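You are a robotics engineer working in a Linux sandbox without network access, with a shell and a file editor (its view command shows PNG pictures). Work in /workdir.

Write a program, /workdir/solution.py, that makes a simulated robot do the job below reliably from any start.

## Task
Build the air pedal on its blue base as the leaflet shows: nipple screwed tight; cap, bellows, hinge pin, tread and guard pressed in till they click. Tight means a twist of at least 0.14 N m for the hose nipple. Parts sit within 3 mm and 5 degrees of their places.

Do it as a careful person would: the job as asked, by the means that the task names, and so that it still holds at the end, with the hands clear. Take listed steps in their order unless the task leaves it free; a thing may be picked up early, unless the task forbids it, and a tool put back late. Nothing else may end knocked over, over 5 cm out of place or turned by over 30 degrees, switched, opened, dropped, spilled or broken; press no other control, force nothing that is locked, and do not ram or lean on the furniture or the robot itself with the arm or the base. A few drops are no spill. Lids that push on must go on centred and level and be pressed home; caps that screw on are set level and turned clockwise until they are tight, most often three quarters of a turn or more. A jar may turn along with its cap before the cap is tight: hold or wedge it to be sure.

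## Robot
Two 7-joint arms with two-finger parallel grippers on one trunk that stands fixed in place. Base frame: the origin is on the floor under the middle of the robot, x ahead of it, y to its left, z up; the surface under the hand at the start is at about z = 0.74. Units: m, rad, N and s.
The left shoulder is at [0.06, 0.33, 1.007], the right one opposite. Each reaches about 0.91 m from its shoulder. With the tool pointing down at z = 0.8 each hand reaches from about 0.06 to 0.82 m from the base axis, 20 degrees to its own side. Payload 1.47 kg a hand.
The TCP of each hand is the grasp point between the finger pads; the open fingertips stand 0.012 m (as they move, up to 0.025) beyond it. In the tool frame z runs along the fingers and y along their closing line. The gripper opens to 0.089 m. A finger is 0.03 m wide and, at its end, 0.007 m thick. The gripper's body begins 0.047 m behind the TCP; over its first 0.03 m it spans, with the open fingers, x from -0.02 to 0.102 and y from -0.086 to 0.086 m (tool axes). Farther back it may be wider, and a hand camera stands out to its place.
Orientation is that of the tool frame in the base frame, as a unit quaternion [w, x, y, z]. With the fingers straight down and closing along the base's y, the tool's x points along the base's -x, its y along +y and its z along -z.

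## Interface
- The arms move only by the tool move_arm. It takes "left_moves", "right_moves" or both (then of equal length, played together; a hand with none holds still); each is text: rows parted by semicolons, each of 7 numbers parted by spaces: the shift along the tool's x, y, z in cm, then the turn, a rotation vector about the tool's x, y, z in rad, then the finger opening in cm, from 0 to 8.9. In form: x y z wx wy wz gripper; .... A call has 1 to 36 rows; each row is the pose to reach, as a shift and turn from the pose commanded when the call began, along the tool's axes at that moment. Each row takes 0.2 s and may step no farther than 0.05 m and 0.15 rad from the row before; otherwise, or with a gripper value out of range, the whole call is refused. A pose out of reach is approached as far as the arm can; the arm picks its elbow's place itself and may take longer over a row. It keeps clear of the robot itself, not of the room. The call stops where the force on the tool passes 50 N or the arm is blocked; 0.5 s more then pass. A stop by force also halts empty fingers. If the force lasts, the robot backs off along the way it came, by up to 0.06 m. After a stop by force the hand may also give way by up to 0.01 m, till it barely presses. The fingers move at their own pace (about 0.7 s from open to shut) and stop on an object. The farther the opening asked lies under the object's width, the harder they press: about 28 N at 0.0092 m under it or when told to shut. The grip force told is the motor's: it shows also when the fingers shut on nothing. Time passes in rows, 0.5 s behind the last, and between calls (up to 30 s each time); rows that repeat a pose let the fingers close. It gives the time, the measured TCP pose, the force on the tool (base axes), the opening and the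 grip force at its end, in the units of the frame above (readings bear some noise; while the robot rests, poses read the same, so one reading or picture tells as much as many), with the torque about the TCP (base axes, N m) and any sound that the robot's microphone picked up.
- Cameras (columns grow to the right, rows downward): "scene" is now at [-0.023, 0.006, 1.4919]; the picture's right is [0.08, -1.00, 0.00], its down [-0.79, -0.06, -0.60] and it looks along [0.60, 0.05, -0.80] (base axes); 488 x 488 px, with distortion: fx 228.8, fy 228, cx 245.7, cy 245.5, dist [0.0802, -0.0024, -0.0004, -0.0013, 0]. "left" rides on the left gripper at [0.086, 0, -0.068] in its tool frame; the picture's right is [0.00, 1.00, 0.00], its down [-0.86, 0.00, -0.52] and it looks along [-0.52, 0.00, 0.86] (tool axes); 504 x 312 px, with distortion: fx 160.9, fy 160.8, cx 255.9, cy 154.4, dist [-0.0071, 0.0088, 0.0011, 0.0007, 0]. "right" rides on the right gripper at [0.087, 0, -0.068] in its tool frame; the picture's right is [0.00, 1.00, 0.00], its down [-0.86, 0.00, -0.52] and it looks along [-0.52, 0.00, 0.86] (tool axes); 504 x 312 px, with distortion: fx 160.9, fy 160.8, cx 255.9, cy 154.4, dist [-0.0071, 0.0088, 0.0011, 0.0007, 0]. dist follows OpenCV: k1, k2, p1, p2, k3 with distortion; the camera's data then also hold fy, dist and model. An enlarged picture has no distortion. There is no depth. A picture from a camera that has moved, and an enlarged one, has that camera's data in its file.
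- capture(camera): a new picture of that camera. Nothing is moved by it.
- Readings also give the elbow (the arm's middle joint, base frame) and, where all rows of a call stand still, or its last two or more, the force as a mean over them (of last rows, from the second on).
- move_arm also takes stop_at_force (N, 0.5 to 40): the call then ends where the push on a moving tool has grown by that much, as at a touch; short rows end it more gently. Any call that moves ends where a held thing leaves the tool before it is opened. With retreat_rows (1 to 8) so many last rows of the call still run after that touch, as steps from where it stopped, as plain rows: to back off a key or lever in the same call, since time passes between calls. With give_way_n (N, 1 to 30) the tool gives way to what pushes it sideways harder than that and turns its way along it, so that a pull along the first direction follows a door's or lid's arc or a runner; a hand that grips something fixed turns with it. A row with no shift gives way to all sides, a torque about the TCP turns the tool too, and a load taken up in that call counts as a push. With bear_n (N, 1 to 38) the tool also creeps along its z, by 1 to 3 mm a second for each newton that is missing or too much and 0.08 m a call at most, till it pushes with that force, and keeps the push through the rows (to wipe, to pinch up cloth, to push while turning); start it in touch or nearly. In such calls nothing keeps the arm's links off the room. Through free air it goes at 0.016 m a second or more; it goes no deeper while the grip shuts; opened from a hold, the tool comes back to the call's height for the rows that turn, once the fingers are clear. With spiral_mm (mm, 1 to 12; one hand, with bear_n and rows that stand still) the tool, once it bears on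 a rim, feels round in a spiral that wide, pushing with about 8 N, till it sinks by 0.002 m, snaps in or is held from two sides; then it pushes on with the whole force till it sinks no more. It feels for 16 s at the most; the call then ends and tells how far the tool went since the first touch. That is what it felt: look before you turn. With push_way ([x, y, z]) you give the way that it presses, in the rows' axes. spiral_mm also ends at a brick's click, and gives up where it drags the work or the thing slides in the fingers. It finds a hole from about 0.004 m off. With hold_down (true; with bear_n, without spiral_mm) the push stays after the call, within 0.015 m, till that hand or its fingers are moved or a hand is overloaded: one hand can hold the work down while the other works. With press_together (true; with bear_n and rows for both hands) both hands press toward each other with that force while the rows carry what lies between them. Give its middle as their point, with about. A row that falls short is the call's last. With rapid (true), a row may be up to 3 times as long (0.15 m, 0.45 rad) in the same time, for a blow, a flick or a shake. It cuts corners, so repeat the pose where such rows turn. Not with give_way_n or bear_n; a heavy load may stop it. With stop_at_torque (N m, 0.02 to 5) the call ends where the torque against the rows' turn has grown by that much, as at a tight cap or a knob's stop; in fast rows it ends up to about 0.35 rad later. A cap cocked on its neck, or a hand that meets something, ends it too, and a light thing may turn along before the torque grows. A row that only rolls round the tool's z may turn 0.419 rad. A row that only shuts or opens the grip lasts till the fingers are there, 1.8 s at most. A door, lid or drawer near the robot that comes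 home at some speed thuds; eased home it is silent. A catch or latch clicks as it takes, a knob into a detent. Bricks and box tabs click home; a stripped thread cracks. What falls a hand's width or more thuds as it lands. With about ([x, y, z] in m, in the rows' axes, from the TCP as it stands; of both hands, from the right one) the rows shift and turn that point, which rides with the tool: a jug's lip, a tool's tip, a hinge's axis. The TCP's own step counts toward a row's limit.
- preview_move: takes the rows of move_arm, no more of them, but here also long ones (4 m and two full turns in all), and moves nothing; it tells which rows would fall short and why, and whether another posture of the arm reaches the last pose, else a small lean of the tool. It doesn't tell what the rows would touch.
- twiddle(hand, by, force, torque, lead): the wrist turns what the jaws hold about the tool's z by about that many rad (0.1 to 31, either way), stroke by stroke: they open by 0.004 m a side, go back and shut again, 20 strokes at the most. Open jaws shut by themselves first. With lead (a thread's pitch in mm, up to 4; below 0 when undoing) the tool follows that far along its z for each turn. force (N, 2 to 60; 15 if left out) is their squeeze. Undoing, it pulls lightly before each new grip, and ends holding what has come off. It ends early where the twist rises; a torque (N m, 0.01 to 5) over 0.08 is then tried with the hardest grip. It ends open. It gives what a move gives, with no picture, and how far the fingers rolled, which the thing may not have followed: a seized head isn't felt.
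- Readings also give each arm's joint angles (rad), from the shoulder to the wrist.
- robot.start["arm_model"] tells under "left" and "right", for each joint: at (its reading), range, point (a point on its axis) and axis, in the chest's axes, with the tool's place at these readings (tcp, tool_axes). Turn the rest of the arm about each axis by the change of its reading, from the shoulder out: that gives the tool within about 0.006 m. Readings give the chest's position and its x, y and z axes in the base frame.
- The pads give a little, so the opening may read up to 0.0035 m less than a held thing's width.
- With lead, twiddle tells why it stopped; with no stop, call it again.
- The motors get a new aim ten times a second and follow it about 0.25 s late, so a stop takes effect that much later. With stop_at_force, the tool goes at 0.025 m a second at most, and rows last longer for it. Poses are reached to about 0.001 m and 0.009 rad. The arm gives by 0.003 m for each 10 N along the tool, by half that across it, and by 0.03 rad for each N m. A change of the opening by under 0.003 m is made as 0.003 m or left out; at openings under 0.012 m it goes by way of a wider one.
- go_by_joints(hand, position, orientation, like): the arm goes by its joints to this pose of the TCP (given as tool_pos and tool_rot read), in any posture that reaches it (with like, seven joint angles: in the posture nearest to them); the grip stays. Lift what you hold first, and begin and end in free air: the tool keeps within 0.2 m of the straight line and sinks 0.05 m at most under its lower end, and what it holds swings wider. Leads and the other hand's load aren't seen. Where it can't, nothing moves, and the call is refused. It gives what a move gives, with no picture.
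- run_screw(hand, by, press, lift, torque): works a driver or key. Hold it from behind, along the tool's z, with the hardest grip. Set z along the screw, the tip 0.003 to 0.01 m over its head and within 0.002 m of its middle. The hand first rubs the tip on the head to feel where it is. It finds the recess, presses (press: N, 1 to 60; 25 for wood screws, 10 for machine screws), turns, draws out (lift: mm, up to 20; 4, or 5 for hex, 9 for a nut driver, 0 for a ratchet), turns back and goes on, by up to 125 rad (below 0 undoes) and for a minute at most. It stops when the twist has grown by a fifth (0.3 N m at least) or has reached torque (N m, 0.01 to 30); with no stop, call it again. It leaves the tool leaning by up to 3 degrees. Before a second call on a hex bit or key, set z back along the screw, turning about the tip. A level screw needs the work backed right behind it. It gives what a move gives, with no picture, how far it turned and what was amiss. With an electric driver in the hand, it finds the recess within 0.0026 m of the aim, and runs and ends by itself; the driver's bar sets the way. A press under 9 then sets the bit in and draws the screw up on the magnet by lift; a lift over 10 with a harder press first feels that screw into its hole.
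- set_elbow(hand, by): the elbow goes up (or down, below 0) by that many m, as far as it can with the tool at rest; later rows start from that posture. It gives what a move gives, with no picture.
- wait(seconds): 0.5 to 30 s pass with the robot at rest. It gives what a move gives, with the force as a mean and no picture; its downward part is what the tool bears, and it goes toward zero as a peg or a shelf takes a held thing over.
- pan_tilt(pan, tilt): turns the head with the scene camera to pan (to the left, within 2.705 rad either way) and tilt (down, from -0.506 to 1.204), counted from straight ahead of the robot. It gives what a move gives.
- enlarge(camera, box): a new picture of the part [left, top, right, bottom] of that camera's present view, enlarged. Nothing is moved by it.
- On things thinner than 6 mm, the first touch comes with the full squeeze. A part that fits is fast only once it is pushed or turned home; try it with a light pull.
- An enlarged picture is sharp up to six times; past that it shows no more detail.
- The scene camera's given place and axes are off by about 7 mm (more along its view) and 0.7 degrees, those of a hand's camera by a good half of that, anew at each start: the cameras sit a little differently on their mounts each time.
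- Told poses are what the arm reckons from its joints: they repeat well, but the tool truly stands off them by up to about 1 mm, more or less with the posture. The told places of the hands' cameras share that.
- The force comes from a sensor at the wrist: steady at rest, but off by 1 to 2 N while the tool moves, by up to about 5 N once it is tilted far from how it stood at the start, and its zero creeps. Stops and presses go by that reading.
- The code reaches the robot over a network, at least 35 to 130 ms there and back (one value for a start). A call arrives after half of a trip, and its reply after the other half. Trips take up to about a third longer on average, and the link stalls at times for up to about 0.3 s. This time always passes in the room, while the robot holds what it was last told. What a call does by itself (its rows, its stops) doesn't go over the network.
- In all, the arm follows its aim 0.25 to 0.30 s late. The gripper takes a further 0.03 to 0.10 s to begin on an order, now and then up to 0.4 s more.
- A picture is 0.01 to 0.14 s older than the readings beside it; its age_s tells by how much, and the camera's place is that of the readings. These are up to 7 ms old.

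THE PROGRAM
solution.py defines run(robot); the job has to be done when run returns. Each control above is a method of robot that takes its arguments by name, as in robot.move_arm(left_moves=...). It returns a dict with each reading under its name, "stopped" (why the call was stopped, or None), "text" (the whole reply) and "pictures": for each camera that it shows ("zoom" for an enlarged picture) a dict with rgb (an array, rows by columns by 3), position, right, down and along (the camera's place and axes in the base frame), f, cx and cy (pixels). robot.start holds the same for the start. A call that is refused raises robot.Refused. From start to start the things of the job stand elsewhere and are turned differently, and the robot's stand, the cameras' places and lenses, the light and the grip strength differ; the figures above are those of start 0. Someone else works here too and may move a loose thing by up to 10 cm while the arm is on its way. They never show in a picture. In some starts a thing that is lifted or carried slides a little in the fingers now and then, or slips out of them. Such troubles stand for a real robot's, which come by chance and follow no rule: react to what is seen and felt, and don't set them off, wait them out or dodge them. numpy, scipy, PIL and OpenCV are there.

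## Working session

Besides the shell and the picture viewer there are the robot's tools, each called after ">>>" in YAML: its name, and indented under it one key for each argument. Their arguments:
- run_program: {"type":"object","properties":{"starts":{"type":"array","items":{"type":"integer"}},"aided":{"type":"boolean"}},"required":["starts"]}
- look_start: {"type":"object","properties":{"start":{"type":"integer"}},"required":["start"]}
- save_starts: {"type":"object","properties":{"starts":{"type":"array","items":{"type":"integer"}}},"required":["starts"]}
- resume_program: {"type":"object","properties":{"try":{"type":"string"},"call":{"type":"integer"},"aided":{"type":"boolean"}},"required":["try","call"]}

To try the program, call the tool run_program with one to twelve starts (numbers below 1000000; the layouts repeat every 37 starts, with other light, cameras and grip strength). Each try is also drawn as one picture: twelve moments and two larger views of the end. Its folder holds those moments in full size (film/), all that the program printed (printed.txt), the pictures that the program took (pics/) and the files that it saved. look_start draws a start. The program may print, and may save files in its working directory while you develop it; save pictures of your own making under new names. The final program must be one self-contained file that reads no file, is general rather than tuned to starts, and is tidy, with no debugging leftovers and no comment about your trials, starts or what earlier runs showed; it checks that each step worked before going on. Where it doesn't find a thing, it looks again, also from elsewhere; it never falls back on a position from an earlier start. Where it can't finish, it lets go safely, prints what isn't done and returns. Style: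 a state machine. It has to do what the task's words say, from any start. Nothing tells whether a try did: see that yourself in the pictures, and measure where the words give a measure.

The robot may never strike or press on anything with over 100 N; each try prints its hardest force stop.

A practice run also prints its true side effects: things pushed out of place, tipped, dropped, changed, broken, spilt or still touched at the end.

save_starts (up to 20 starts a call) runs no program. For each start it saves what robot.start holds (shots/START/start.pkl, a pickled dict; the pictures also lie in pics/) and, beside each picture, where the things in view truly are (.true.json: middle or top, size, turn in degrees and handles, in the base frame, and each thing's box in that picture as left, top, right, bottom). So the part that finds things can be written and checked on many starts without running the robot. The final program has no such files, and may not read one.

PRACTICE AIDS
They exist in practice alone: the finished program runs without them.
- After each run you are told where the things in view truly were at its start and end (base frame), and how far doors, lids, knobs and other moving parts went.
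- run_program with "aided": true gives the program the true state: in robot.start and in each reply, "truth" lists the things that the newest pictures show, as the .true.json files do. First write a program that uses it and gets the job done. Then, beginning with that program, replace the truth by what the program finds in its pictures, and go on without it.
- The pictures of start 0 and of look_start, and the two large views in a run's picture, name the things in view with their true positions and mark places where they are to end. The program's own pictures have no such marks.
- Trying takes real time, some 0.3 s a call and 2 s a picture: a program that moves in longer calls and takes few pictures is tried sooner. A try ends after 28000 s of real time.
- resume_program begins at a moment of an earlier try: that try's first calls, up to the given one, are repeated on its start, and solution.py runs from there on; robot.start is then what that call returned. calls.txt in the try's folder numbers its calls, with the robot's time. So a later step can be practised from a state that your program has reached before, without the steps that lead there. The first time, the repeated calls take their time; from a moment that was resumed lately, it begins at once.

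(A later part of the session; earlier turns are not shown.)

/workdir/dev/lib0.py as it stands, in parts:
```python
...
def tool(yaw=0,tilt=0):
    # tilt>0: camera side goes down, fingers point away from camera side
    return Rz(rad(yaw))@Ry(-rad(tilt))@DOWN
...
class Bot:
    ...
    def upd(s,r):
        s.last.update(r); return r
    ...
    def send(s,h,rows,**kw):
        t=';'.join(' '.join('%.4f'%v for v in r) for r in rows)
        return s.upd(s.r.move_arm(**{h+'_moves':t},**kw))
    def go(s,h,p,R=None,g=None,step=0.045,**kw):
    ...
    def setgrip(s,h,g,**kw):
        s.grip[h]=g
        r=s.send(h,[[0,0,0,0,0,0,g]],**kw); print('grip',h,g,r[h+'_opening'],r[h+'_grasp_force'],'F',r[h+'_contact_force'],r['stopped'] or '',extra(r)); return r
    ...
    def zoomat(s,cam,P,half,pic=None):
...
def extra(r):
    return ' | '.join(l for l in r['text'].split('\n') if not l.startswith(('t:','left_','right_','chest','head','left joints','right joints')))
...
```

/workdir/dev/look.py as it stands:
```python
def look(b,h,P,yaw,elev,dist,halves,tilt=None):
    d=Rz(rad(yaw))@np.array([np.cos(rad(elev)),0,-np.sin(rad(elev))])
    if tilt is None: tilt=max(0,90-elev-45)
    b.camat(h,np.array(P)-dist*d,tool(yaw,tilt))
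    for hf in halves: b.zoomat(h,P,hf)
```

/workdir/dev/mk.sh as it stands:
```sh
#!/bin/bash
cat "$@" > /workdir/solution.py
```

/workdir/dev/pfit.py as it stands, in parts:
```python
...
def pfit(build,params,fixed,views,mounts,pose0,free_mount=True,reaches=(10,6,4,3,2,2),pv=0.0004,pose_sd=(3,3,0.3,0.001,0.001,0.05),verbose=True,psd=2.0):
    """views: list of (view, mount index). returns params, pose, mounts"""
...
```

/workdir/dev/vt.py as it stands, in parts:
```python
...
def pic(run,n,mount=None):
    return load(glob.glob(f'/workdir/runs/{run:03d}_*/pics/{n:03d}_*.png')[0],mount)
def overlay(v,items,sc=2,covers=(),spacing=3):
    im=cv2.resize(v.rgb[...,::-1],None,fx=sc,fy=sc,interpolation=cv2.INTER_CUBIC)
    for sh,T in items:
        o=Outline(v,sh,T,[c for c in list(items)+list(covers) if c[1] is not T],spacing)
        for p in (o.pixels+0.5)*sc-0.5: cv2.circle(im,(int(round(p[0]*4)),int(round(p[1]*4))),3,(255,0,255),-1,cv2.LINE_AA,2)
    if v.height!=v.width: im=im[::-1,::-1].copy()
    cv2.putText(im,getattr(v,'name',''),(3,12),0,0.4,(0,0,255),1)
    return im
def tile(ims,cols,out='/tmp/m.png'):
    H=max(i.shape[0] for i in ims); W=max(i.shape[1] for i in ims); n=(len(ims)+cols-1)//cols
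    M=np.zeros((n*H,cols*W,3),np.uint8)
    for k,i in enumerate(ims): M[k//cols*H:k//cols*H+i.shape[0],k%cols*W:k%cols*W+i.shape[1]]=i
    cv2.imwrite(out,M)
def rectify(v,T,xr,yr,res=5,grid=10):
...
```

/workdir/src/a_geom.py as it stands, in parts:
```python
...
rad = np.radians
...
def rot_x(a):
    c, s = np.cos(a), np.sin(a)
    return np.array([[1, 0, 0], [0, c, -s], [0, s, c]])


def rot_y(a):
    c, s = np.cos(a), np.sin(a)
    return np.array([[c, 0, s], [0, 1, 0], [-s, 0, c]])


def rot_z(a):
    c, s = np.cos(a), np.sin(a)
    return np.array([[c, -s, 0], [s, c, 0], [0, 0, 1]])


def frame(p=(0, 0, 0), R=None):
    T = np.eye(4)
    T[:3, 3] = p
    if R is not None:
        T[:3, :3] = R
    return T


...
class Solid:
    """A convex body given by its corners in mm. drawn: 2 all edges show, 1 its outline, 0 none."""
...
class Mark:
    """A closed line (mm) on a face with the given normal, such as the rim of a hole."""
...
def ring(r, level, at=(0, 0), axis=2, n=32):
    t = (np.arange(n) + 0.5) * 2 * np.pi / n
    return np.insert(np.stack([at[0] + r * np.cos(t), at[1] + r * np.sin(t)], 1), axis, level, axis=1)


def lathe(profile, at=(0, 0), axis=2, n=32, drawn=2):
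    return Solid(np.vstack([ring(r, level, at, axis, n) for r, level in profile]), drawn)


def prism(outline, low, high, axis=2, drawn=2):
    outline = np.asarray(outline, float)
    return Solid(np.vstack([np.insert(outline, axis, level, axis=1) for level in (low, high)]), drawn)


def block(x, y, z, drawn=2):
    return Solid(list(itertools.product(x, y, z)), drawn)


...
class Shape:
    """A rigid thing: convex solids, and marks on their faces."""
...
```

View /tmp/m.png

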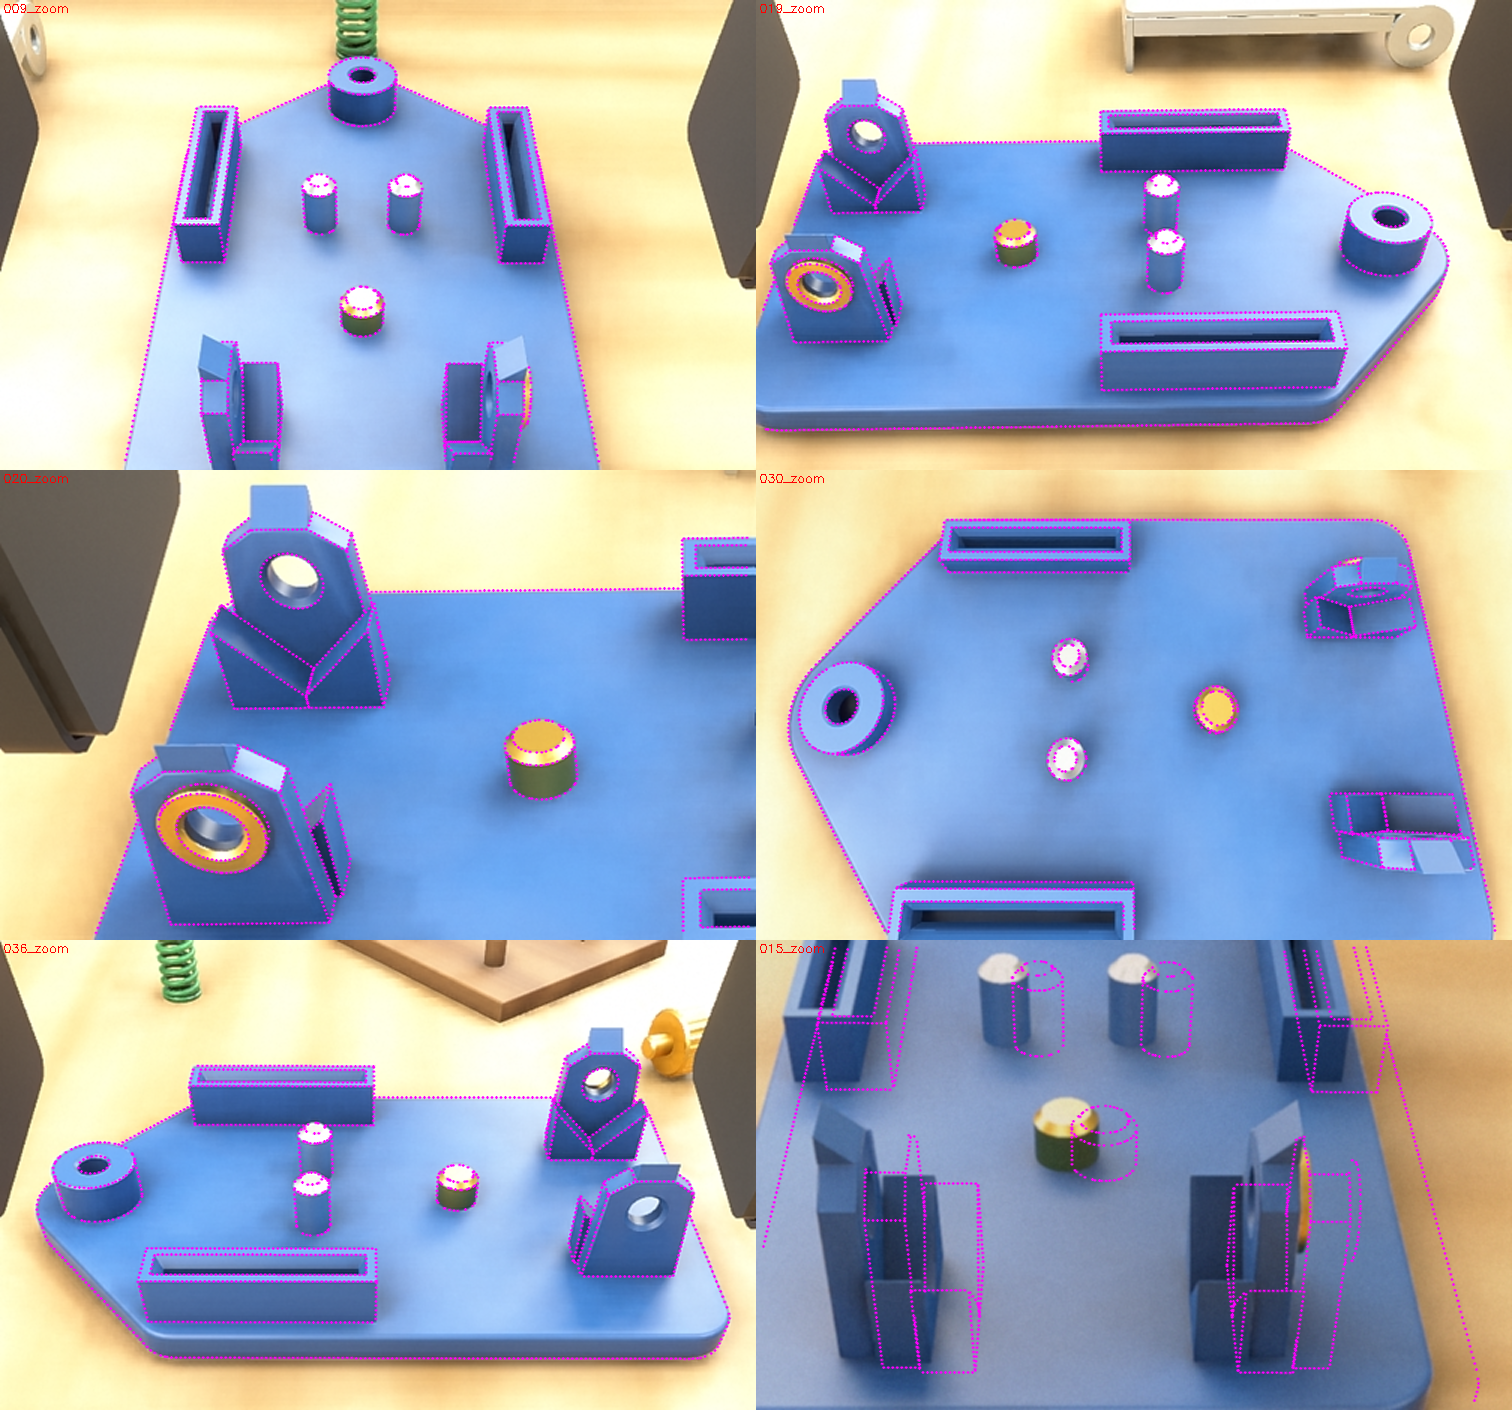

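```bash
cd /workdir; cat > /tmp/t.py <<'E'
exec(open('/workdir/dev/vt.py').read())
m=np.array([ 0.672 , -1.8264,  1.6798, -0.5106,  0.3687, -0.8716])*1e-3
def F(p,yaw,R=np.eye(3)): return frame(p,rot_z(rad(yaw))@R)
X=rot_x(np.pi/2)
ims=[rectify(pic(8,63,m),F([0.471,-0.1,0.752],-156-90),(-25,25),(-18,18),10,5),
rectify(pic(8,67,m),F([0.429,-0.05,0.7475],-69-90),(-25,25),(-18,18),10,5),
rectify(pic(8,58,m),F([0.416,0.058,0.74],237-90,X),(-25,25),(0,36),10,5),
rectify(pic(8,50,m),F([0.729,0.003,0.74],320-90,X),(-25,25),(0,36),10,5),
rectify(pic(8,40,m),F([0.663,0.154,0.765],181),(-70,70),(-45,45),3.6,10),
rectify(pic(6,14,m),F([0.663,0.154-0.029,0.74],1,X),(-70,70),(-10,40),3.6,10),
rectify(pic(8,45,m),F([0.661,0.289,0.79],-36),(-70,70),(-55,55),3.3,10),
rectify(pic(8,53,m),F([0.389,0.177,0.752],147+90),(-50,50),(-35,35),5,10),
rectify(pic(8,56,m),F([0.389+0.044*np.cos(rad(57)),0.177+0.044*np.sin(rad(57)),0.74],147,X),(-30,30),(-10,25),8,5),
]
tile(ims,3)
E
python3 /tmp/t.py
```

```text
(no output)
```

View /tmp/m.png

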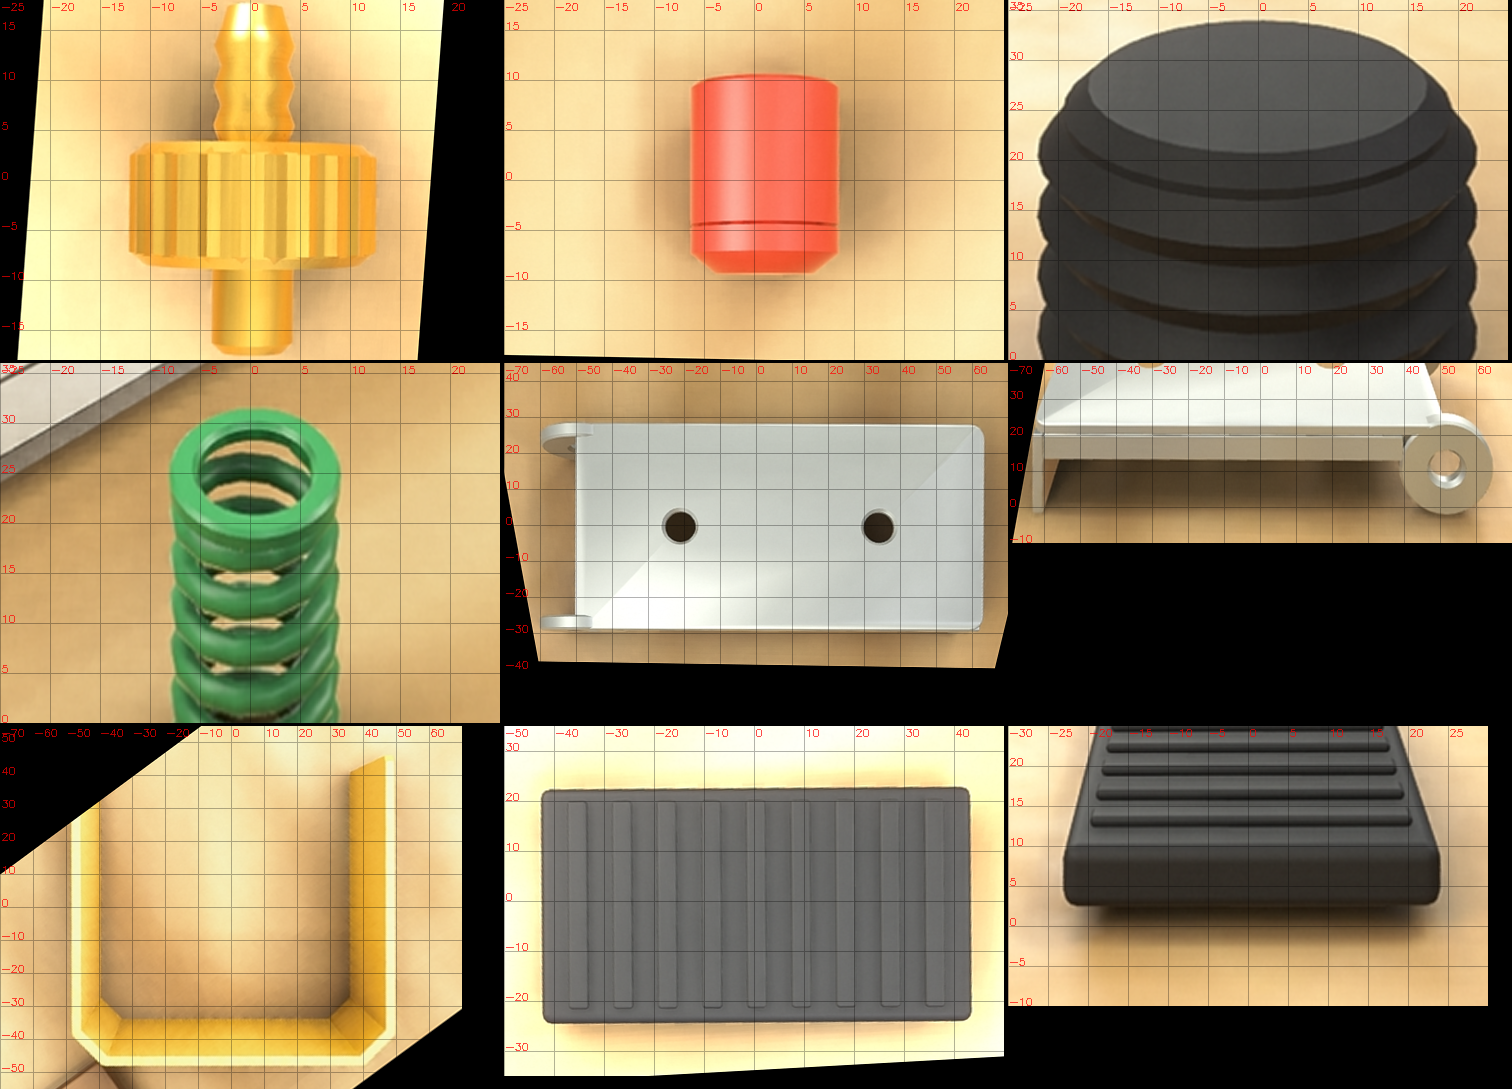

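```bash
cd /workdir; cat > /tmp/t.py <<'E'
exec(open('/workdir/dev/pfit.py').read())
m=[np.array([ 0.672 , -1.8264,  1.6798, -0.5106,  0.3687, -0.8716])*1e-3]
def F(p,yaw,R=np.eye(3)): return frame(p,rot_z(rad(yaw))@R)
kw=dict(free_mount=False,verbose=False,reaches=(12,8,5,3,2,2))
ims=[]
def do(build,P,fixed,vs,T,sd):
    views=[(pic(*v),0) for v in vs]
    sh,T,_=pfit(build,P,fixed,views,m,T,pose_sd=sd,**kw)
    ims.extend(overlay(v,[(sh,T)],1,spacing=4) for v,_ in views[:3])
def nip(sl,sr,kr,kh,kc,br,bl,tr,tl): return Shape([lathe([(sr-.7,-sl),(sr,-sl+.7),(sr,0)],drawn=1),lathe([(kr-kc,0),(kr,kc),(kr,kh-kc),(kr-kc,kh)],drawn=1),lathe([(br,kh),(br,tl),(tr,bl)],drawn=1)])
T=F([0.471,-0.1,0.752],-156,rot_y(np.pi/2)); T=T@frame([0,0,-0.0085])
do(nip,dict(sl=9,sr=4,kr=12,kh=12,kc=1,br=3.8,bl=26,tr=2.5,tl=22),[],[(8,63),(8,65)],T,(3,3,1,.02,.02,.05))
def cap(r,h,c,r2,g,hr): return Shape([lathe([(r,0),(r,h-c),(r2,h)],drawn=1)],[Mark(ring(hr,0),-UP)])
T=F([0.429,-0.05,0.7475],-69+180,rot_y(np.pi/2))@frame([0,0,-0.0095])
do(cap,dict(r=7.5,h=19,c=2,r2=5,g=14,hr=5),[],[(8,67),(8,70),(8,72)],T,(3,3,1,.02,.02,.05))
def bel(r,z0,z1,r1,z2,r2,h,rb): return Shape([lathe([(rb,0),(r,z0),(r,z1),(r2,h)],drawn=1)],[Mark(ring(r2,h),UP)])
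do(bel,dict(r=22,z0=3,z1=21,r1=19.5,z2=25,r2=17,h=29,rb=19),[],[(8,58),(8,60)],F([0.416,0.058,0.74],0),(3,3,.3,.001,.001,.001))
def trd(x0,x1,hw,zt,er,ey,h0,h1,hr,eh,zf,zl):
    S=[prism(np.vstack([[(x0,hw),(x0,-hw)],arc((x1-3,3-hw),3,-90,0,4),arc((x1-3,hw-3),3,0,90,4)]),zt-3,zt,drawn=1),block((x1-3,x1),(-hw+1,hw-1),(zl,zt-3))]
    M=[Mark(ring(hr,zt,(h,0)),UP) for h in(h0,h1)]
    for s in(1,-1):
        S+=[lathe([(er,s*ey),(er,s*hw)],axis=1),block((er,x1-3),(s*ey,s*hw),(zf,zt-3),1)]; M.append(Mark(ring(eh,s*hw,axis=1),[0,s,0]))
    return Shape(S,M)
T=F([0.663,0.154,0.753],181)@frame([-0.051,0,0])
do(trd,dict(x0=3,x1=115,hw=29,zt=12,er=13,ey=26,h0=31,h1=87,hr=5,eh=5,zf=2,zl=-13),[],[(8,40),(6,14),(6,24),(6,11),(8,42)],T,(3,3,.5,.01,.01,.05))
def grd(w,t,h,c,d,ci):
    S=[block((-d,d),(c-w,w-c),(h-t,h))]
    for s in(1,-1): S+=[block((-d,d),(s*(w-t),s*w),(0,h-c)),prism([(s*w,h-c),(s*(w-c),h),(s*(w-c),h-t),(s*(w-t),h-c)],-d,d,0)]
    return Shape(S)
T=F([0.661,0.289,0.765],-36-90,rot_y(np.pi/2))@frame([0,0,-0.0475])
do(grd,dict(w=49.5,t=3,h=95,c=9,d=25,ci=0),[],[(8,45),(8,47),(6,15),(6,17)],T,(3,3,.5,.01,.01,.05))
def tre(l,w,z0,z1,b): 
    o=lambda i:np.vstack([arc((sx*(l-2),sy*(w-2)),2-i,a,a+90,3) for sx,sy,a in((1,1,0),(-1,1,90),(-1,-1,180),(1,-1,270))])
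    return Shape([Solid(np.vstack([np.insert(o(i),2,z,axis=1) for i,z in((b,z0),(0,z0+b),(0,z1-b),(b,z1))]),1)])
do(tre,dict(l=44,w=24,z0=3,z1=11,b=.7),['b'],[(8,53),(8,56),(6,6),(6,3)],F([0.389,0.177,0.74],57),(3,3,.1,.01,.01,.05))
def spr(r,h,ri): return Shape([lathe([(r,0),(r,h)],drawn=1)],[Mark(ring(ri,h),UP)])
do(spr,dict(r=8.5,h=29,ri=5.5),[],[(8,50)],F([0.729,0.003,0.74],57),(1,1,.1,.001,.001,.05))
tile(ims,3)
E
python3 /tmp/t.py
```

```text
{'sl': 8.91, 'sr': 4.04, 'kr': 12.41, 'kh': 12.04, 'kc': 1.51, 'br': 3.81, 'bl': 26.02, 'tr': 2.71, 'tl': 22.54}
pose [ 0.4788 -0.0961  0.7503] [ 114.5666   24.4608 -114.5719]
mounts [array([ 0.672 , -1.8264,  1.6798, -0.5106,  0.3687, -0.8716])]
{'r': 7.29, 'h': 18.8, 'c': 3.48, 'r2': 5.15, 'g': 14.0, 'hr': 5.25}
pose [ 0.4317 -0.0589  0.7469] [-85.0851  58.3392  84.0731]
mounts [array([ 0.672 , -1.8264,  1.6798, -0.5106,  0.3687, -0.8716])]
{'r': 21.75, 'z0': 4.79, 'z1': 22.82, 'r1': 19.5, 'z2': 25.0, 'r2': 16.84, 'h': 28.83, 'rb': 19.16}
pose [0.4163 0.0581 0.7398] [-0.0207  0.0128  0.0094]
mounts [array([ 0.672 , -1.8264,  1.6798, -0.5106,  0.3687, -0.8716])]
{'x0': 0.94, 'x1': 113.62, 'hw': 28.31, 'zt': 14.15, 'er': 12.94, 'ey': 25.47, 'h0': 29.98, 'h1': 84.65, 'hr': 4.18, 'eh': 4.28, 'zf': 1.73, 'zl': -9.5}
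pose [0.7139 0.1543 0.7516] [  -0.0896    0.1443 -179.2073]
mounts [array([ 0.672 , -1.8264,  1.6798, -0.5106,  0.3687, -0.8716])]
{'w': 49.41, 't': 2.87, 'h': 94.69, 'c': 9.51, 'd': 24.81, 'ci': 0.0}
pose [0.6882 0.3269 0.7635] [ 94.6625  48.488  -94.7501]
mounts [array([ 0.672 , -1.8264,  1.6798, -0.5106,  0.3687, -0.8716])]
{'l': 43.48, 'w': 23.71, 'z0': 2.65, 'z1': 9.78, 'b': 0.7}
pose [0.3882 0.1767 0.74  ] [ 0.076  -0.155  57.3815]
mounts [array([ 0.672 , -1.8264,  1.6798, -0.5106,  0.3687, -0.8716])]
{'r': 8.23, 'h': 28.88, 'ri': 5.03}
pose [0.728  0.0033 0.74  ] [-0.0002 -0.0011 57.285 ]
mounts [array([ 0.672 , -1.8264,  1.6798, -0.5106,  0.3687, -0.8716])]
```

View /tmp/m.png

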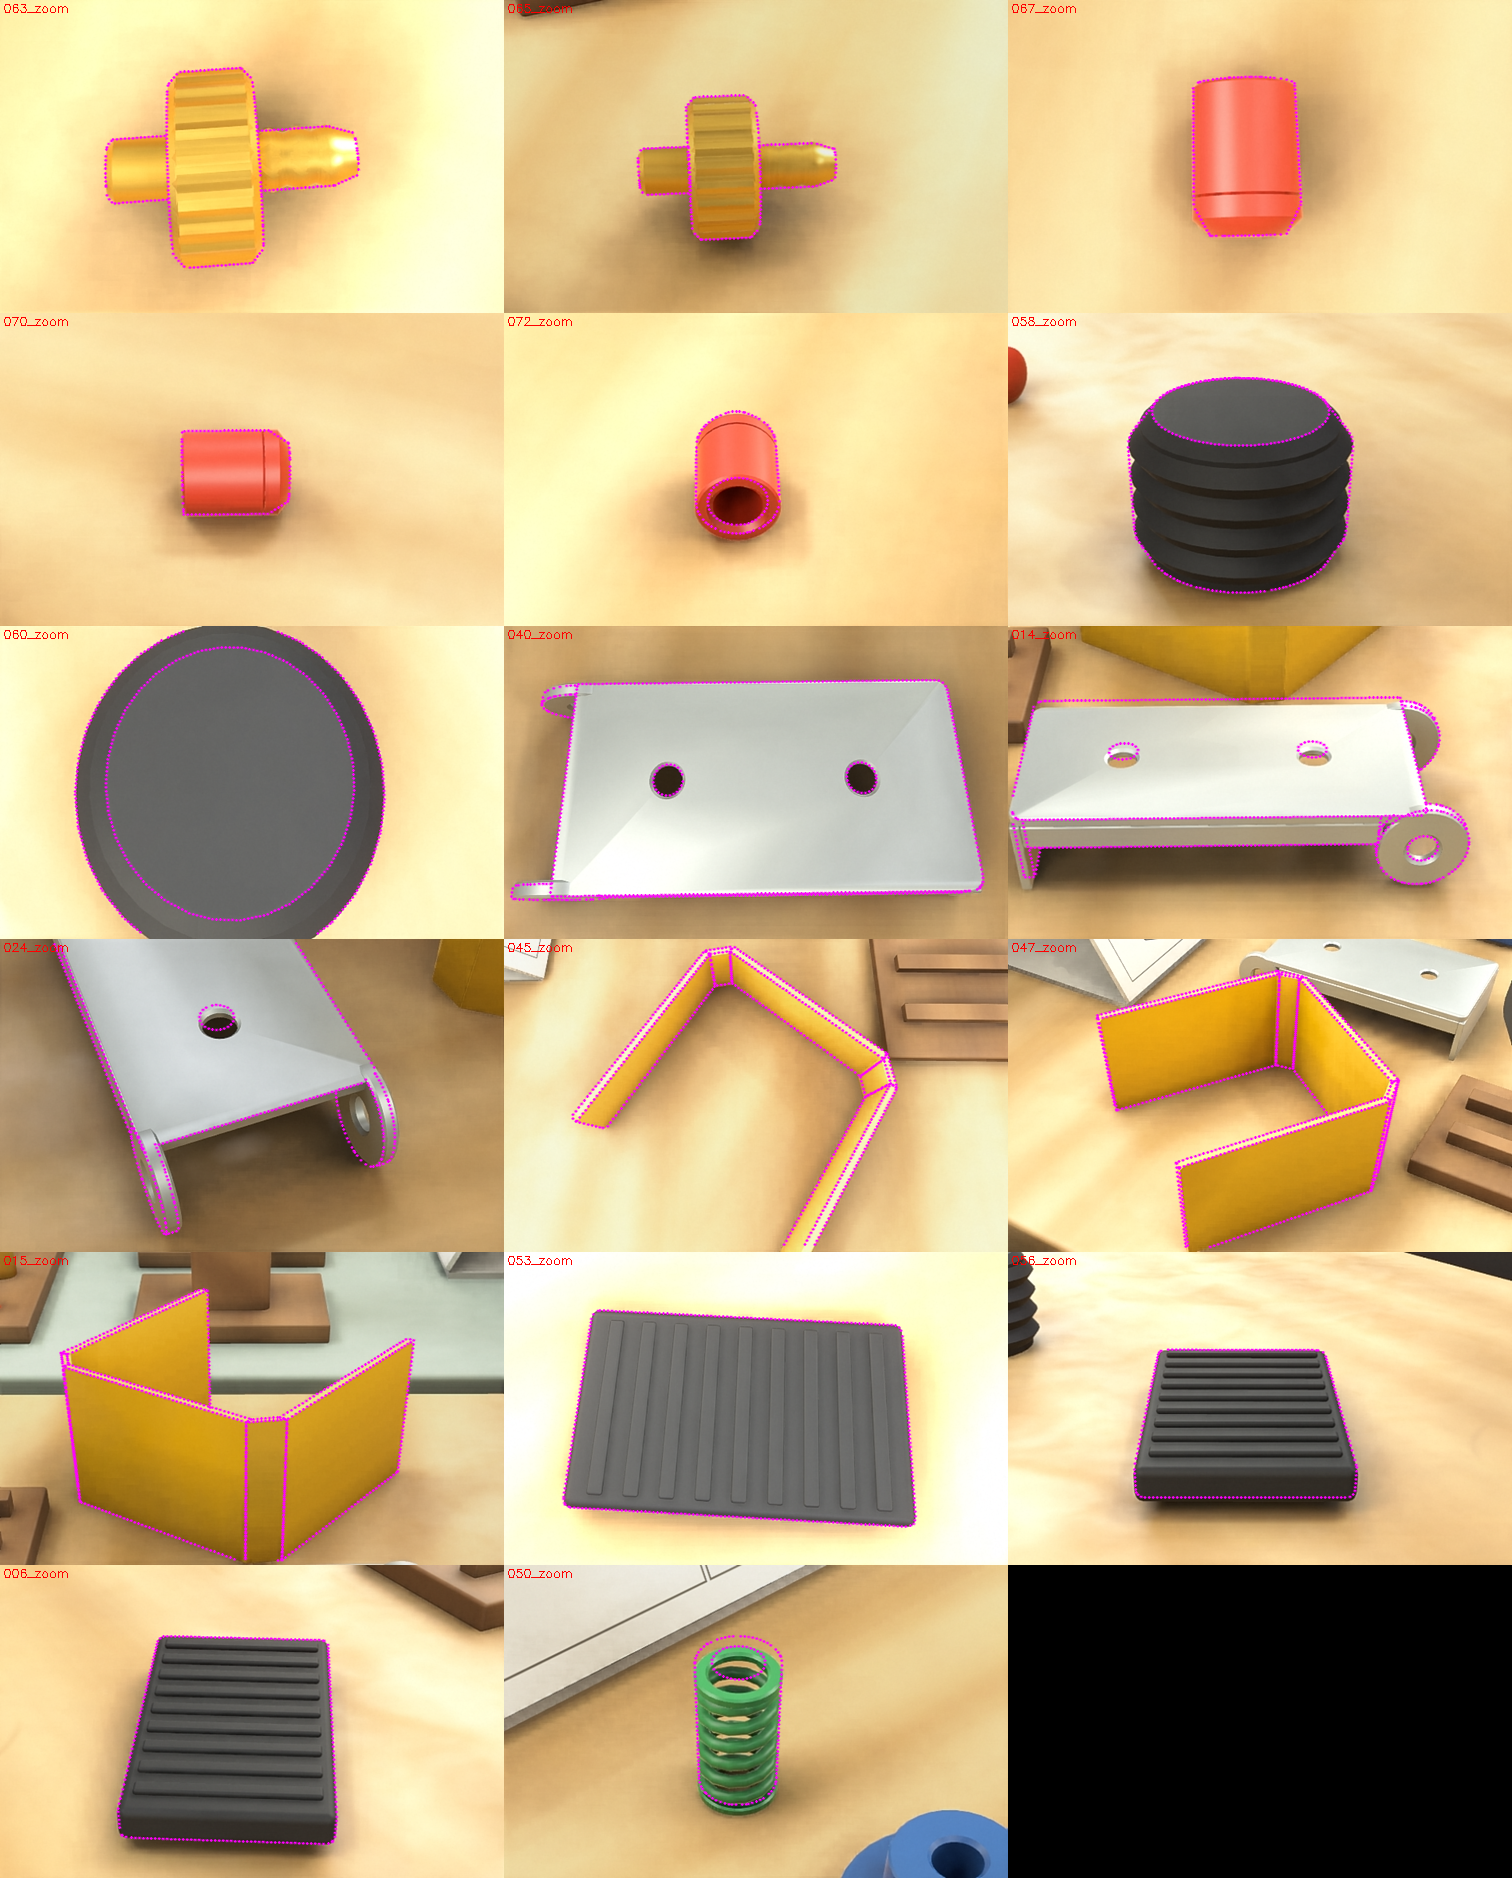

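```bash
cd /workdir; cat > /tmp/t.py <<'E'
exec(open('/workdir/dev/pfit.py').read())
def build(t,bv,hw,xb,xs,rs,rb,rt,xt,sx,sz,px,pz,bx,br,bz,bh,s0,szz,lx,lz1,lz2,lz3,hz,cz0,cz1,ur,uy,ui):
    def out(i):
        half=np.vstack([arc((xt-rt,0),rt-i,5,48,5),arc((xs,hw-rs),rs-i,50,90,4),arc((xb+rb,hw-rb),rb-i,90,180,7)]); return np.vstack([half,half*[1,-1]])
    S=[Solid(np.vstack([np.insert(out(i),2,z,axis=1) for i,z in((bv,0),(0,bv),(0,t-bv),(bv,t))]),1),lathe([(6,t),(6,sz-1.5),(4.5,sz)],(sx,0)),lathe([(br,t),(br,bz)],(bx,0))]
    M=[Mark(ring(bh,bz,(bx,0)),UP),Mark(ring(ui,-uy,(lx,hz),1),[0,-1,0])]
    S.append(lathe([(ur,-36),(ur,-uy)],(lx,hz),1))
    for s in (1,-1):
        S.append(lathe([(5,t),(5,pz-2),(3,pz)],(px,s*13)))
        S.append(block((s0,s0+60),(s*41.5,s*54.5),(t,szz)))
        M.append(Mark([(s0+2.5,s*44,szz),(s0+57.5,s*44,szz),(s0+57.5,s*52,szz),(s0+2.5,s*52,szz)],UP))
        S.append(prism([(lx+k*w,z) for k in(1,-1) for w,z in((13,t),(11,lz1),(5,lz2))],s*30,s*36,1))
        S.append(prism([(s*30,lz2),(s*36,lz2),(s*36,lz3)],lx-5,lx+5,0,2))
        M.append(Mark(ring(5.5,s*30,(lx,hz),1),[0,-s,0]))
        for k in (1,-1): S.append(prism([(lx,t),(lx+k*14,t),(lx+k*14,cz1),(lx,cz0)],s*21,s*29.8,1))
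    return Shape(S,M)
P=dict(t=10,bv=1,hw=60,xb=-99,xs=49.5,rs=10,rb=10,rt=19,xt=99,sx=-29,sz=19,px=14,pz=26,bx=79,br=12,bz=22,bh=4.6,s0=-4,szz=24,lx=-74,lz1=37,lz2=41,lz3=47,hz=31,cz0=12.6,cz1=26.5,ur=8,uy=38,ui=5.3)
views=[(pic(8,n),0) for n in (3,5,6,7,9,10,11,14,15,16,17,19,20,21,25,26,27,30,31,32,33,36,37,38)]+[(pic(6,20),0),(pic(6,21),0)]+[(pic(5,n),1) for n in(4,5,6,7,9,10,11,15,16)]
sh,T,ms=pfit(build,P,['lx'],views,[np.array([0.67,-2.5,0.6,-0.5,0.4,-0.9])*1e-3,np.array([-1.5,-2.8,1,-8,-10,-1.5])*1e-3],frame([0.594,0,0.74]),reaches=(25,16,12,8,6,4,3,2,2),pose_sd=(3,3,0.001,0.0001,0.0001,0.05))
def F(p,yaw,R=np.eye(3)): return frame(p,rot_z(rad(yaw))@R)
kw=dict(free_mount=False,verbose=False,reaches=(6,5,4,3,2,2))
ims=[overlay(views[i][0],[(sh,T)],1) for i in (11,21,33)]
def do(build,P,fixed,vs,T,sd,mi=0):
    views=[(pic(*v),mi) for v in vs]
    sh,T,_=pfit(build,P,fixed,views,ms,T,pose_sd=sd,**kw)
    ims.extend(overlay(v,[(sh,T)],1,spacing=4) for v,_ in views[:3])
def trd(x0,x1,hw,zt,er,ey,h0,h1,hr,eh,zf,zl,xl):
    S=[prism(np.vstack([[(x0,hw),(x0,-hw)],arc((x1-3,3-hw),3,-90,0,4),arc((x1-3,hw-3),3,0,90,4)]),zt-3,zt,drawn=1),block((xl-3,xl),(-hw,hw),(zl,zt-3))]
    M=[Mark(ring(hr,zt,(h,0)),UP) for h in(h0,h1)]
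    for s in(1,-1):
        S+=[lathe([(er,s*ey),(er,s*hw)],axis=1),block((er,xl-3),(s*ey,s*hw),(zf,zt-3),1)]; M.append(Mark(ring(eh,s*hw,axis=1),[0,s,0]))
    return Shape(S,M)
T=F([0.663,0.154,0.753],180.8)@frame([-0.051,0,0])
do(trd,dict(x0=0.5,x1=115,hw=29,zt=12.5,er=13,ey=26,h0=30,h1=85,hr=5,eh=5,zf=2,zl=-13,xl=114),[],[(8,40),(6,14),(6,24),(6,11),(8,42)],T,(1,1,.3,.002,.002,.05))
def spr(r,h,ri): return Shape([lathe([(r,0),(r,h)],drawn=1)],[Mark(ring(ri,h),UP)])
do(spr,dict(r=8.3,h=28,ri=5.7),[],[(8,50)],F([0.729,0.003,0.74],57),(1,1,.1,.001,.001,.05))
T=F([0.51,-0.241,0.757],-40)
ims+=[rectify(pic(5,27,ms[1]),T,(-50,50),(-30,30),5,10),rectify(pic(5,29,ms[1]),F([0.54,-0.23,0.749],-51),(-80,80),(-55,55),2.8,10),rectify(pic(5,29,ms[1]),F([0.51,-0.241,0.74],-40,rot_x(np.pi/2)),(-50,50),(-10,50),5,10),rectify(pic(6,8,ms[0]),F([0.54,0.235,0.756],0),(-60,60),(-40,40),3.8,10)]
tile(ims,3)
E
time python3 /tmp/t.py | grep -v "view offs"
```

```text
25 26563 med 1.2996623976201729
16 26281 med 0.45427637061923265
12 26367 med 0.256303518037854
8 26384 med 0.21002341894004728
6 26377 med 0.19777350414103326
4 26389 med 0.1903511786408483
3 26398 med 0.18346731712890368
2 26410 med 0.1764074150386747
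2 26406 med 0.1735507206845177
{'t': 8.93, 'bv': 0.94, 'hw': 59.84, 'xb': -98.84, 'xs': 49.0, 'rs': 12.42, 'rb': 11.73, 'rt': 19.53, 'xt': 98.99, 'sx': -28.95, 'sz': 17.93, 'px': 14.04, 'pz': 24.99, 'bx': 78.92, 'br': 11.83, 'bz': 20.76, 'bh': 4.53, 's0': -3.97, 'szz': 22.99, 'lx': -74.0, 'lz1': 35.82, 'lz2': 39.89, 'lz3': 44.91, 'hz': 29.64, 'cz0': 11.53, 'cz1': 25.27, 'ur': 8.1, 'uy': 37.35, 'ui': 3.98}
pose [ 0.5937 -0.0002  0.74  ] [ 0.0058  0.0048 -0.0408]
mounts [array([ 0.6708, -1.6626,  1.6685,  0.2473,  0.4171, -1.0579]), array([-6.199 , -3.5645,  0.4053, -1.8704, -3.9195,  0.4336])]
{'x0': 0.79, 'x1': 113.69, 'hw': 28.38, 'zt': 13.59, 'er': 13.37, 'ey': 25.53, 'h0': 29.33, 'h1': 85.28, 'hr': 4.73, 'eh': 4.62, 'zf': 1.14, 'zl': -13.51, 'xl': 114.74}
pose [0.7139 0.1544 0.7523] [  -0.0766    0.0589 -179.1962]
mounts [array([ 0.6708, -1.6626,  1.6685,  0.2473,  0.4171, -1.0579]), array([-6.199 , -3.5645,  0.4053, -1.8704, -3.9195,  0.4336])]
{'r': 8.28, 'h': 27.77, 'ri': 5.14}
pose [0.7289 0.0026 0.74  ] [ 0.0008 -0.001  57.0376]
mounts [array([ 0.6708, -1.6626,  1.6685,  0.2473,  0.4171, -1.0579]), array([-6.199 , -3.5645,  0.4053, -1.8704, -3.9195,  0.4336])]
real	0m28.311s
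user	0m27.291s
sys	0m4.726s
```

View /tmp/m.png

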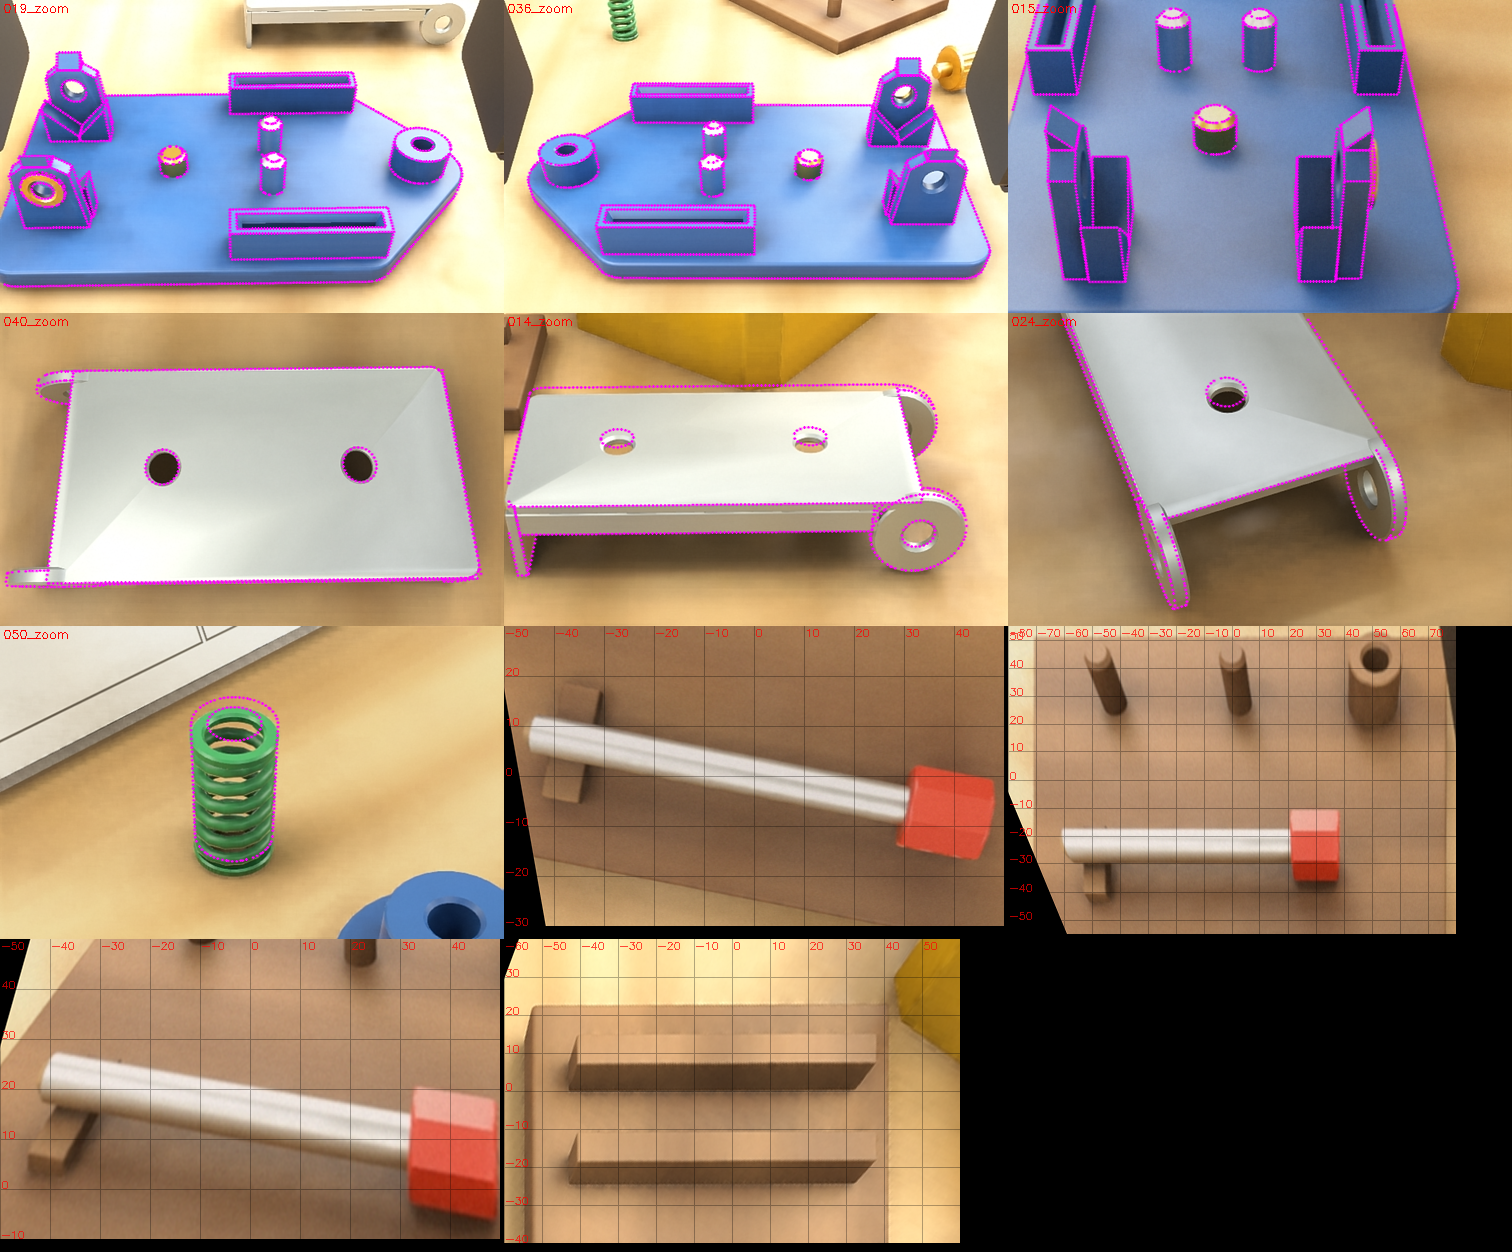

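```bash
cd /workdir
cat > dev/e6.py <<'E'
def run(robot):
    t0=time.time()
    b=Bot(robot); h='left'
    b.go('right',[0.3,-0.4,1.05],tool(0))
    def settle(h): b.send(h,[[0,0,0,0,0,0,b.grip[h]]]*2)
    def lk(P,yaw,el,dist,hf):
        look(b,h,P,yaw,el,dist,[]); settle(h); b.zoomat(h,P,hf)
    look(b,h,[0.594,0,0.755],30,60,0.25,[70,70,70,70])
    T=[0.663,0.154,0.753]
    lk(T,90,80,0.2,65); lk(T,90,30,0.3,42); lk(T,30,40,0.25,50)
    b.go(h,[0.6,0.15,0.9],tool(120)); lk(T,200,60,0.2,65); lk(T,270,75,0.2,65)
    lk([0.729,0.003,0.755],320,35,0.22,42)
    b.go(h,[0.45,0.1,0.95],tool(200)); b.go(h,[0.45,0.1,0.95],tool(90))
    lk([0.54,0.235,0.748],90,80,0.2,60)
    b.go(h,[0.45,0.15,0.95],tool(0))
    print('real',time.time()-t0,b.last['t'])
    # right hand looks at pin and board
    h='right'
    lk([0.51,-0.241,0.757],0,85,0.2,70); lk([0.51,-0.241,0.757],-50,25,0.22,42); lk([0.53,-0.235,0.757],-140,35,0.25,60)
    # gripper from the side and the front
    b.go('right',[0.42,-0.25,0.92],tool(-180))
    b.go('left',[0.42,0.10,0.90],tool(0))
    b.go('right',[0.42,-0.12,0.93],tool(-270,45)); settle('right')
    def shot():
        b.zoomat('right',[0.42,0.1,0.91],45); b.zoomat('right',[0.42,0.1,0.99],130); print('POSE',b.last['left_tool_pos'],b.last['left_tool_rot'],b.last['left_opening'],b.last['left_joint angles'])
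    b.setgrip('left',0); settle('left'); shot()
    b.go('left',[0.42,0.10,0.90],tool(90)); settle('left'); shot()
    b.setgrip('left',4); settle('left'); shot()
    b.setgrip('left',8.9); settle('left'); shot()
    b.go('left',[0.35,0.35,1.0],tool(90))
    b.go('right',[0.42,-0.2,0.93],tool(-180))
    print(b.last['right_joint angles'],b.last['t'])
    q=list(b.last['right_joint angles']); p=b.last['right_tool_pos']; o=b.last['right_tool_rot']
    for d in (0.0,0.3,-0.6):
        like=list(q); like[0]+=d; like[2]-=d
        r=b.upd(robot.go_by_joints(hand='right',position=p,orientation=o,like=like)); print(like,r['right_joint angles'],r['right_tool_pos'],r['t'],extra(r))
    r=b.upd(robot.go_by_joints(hand='right',position=[0.6,-0.1,0.9],orientation=[0,0,1,0])); print(r['right_joint angles'],r['right_tool_pos'],r['t'],extra(r))
    print('real',time.time()-t0,b.last['t'])
E
dev/mk.sh dev/lib0.py dev/look.py dev/e6.py
```

```text
(no output)
```

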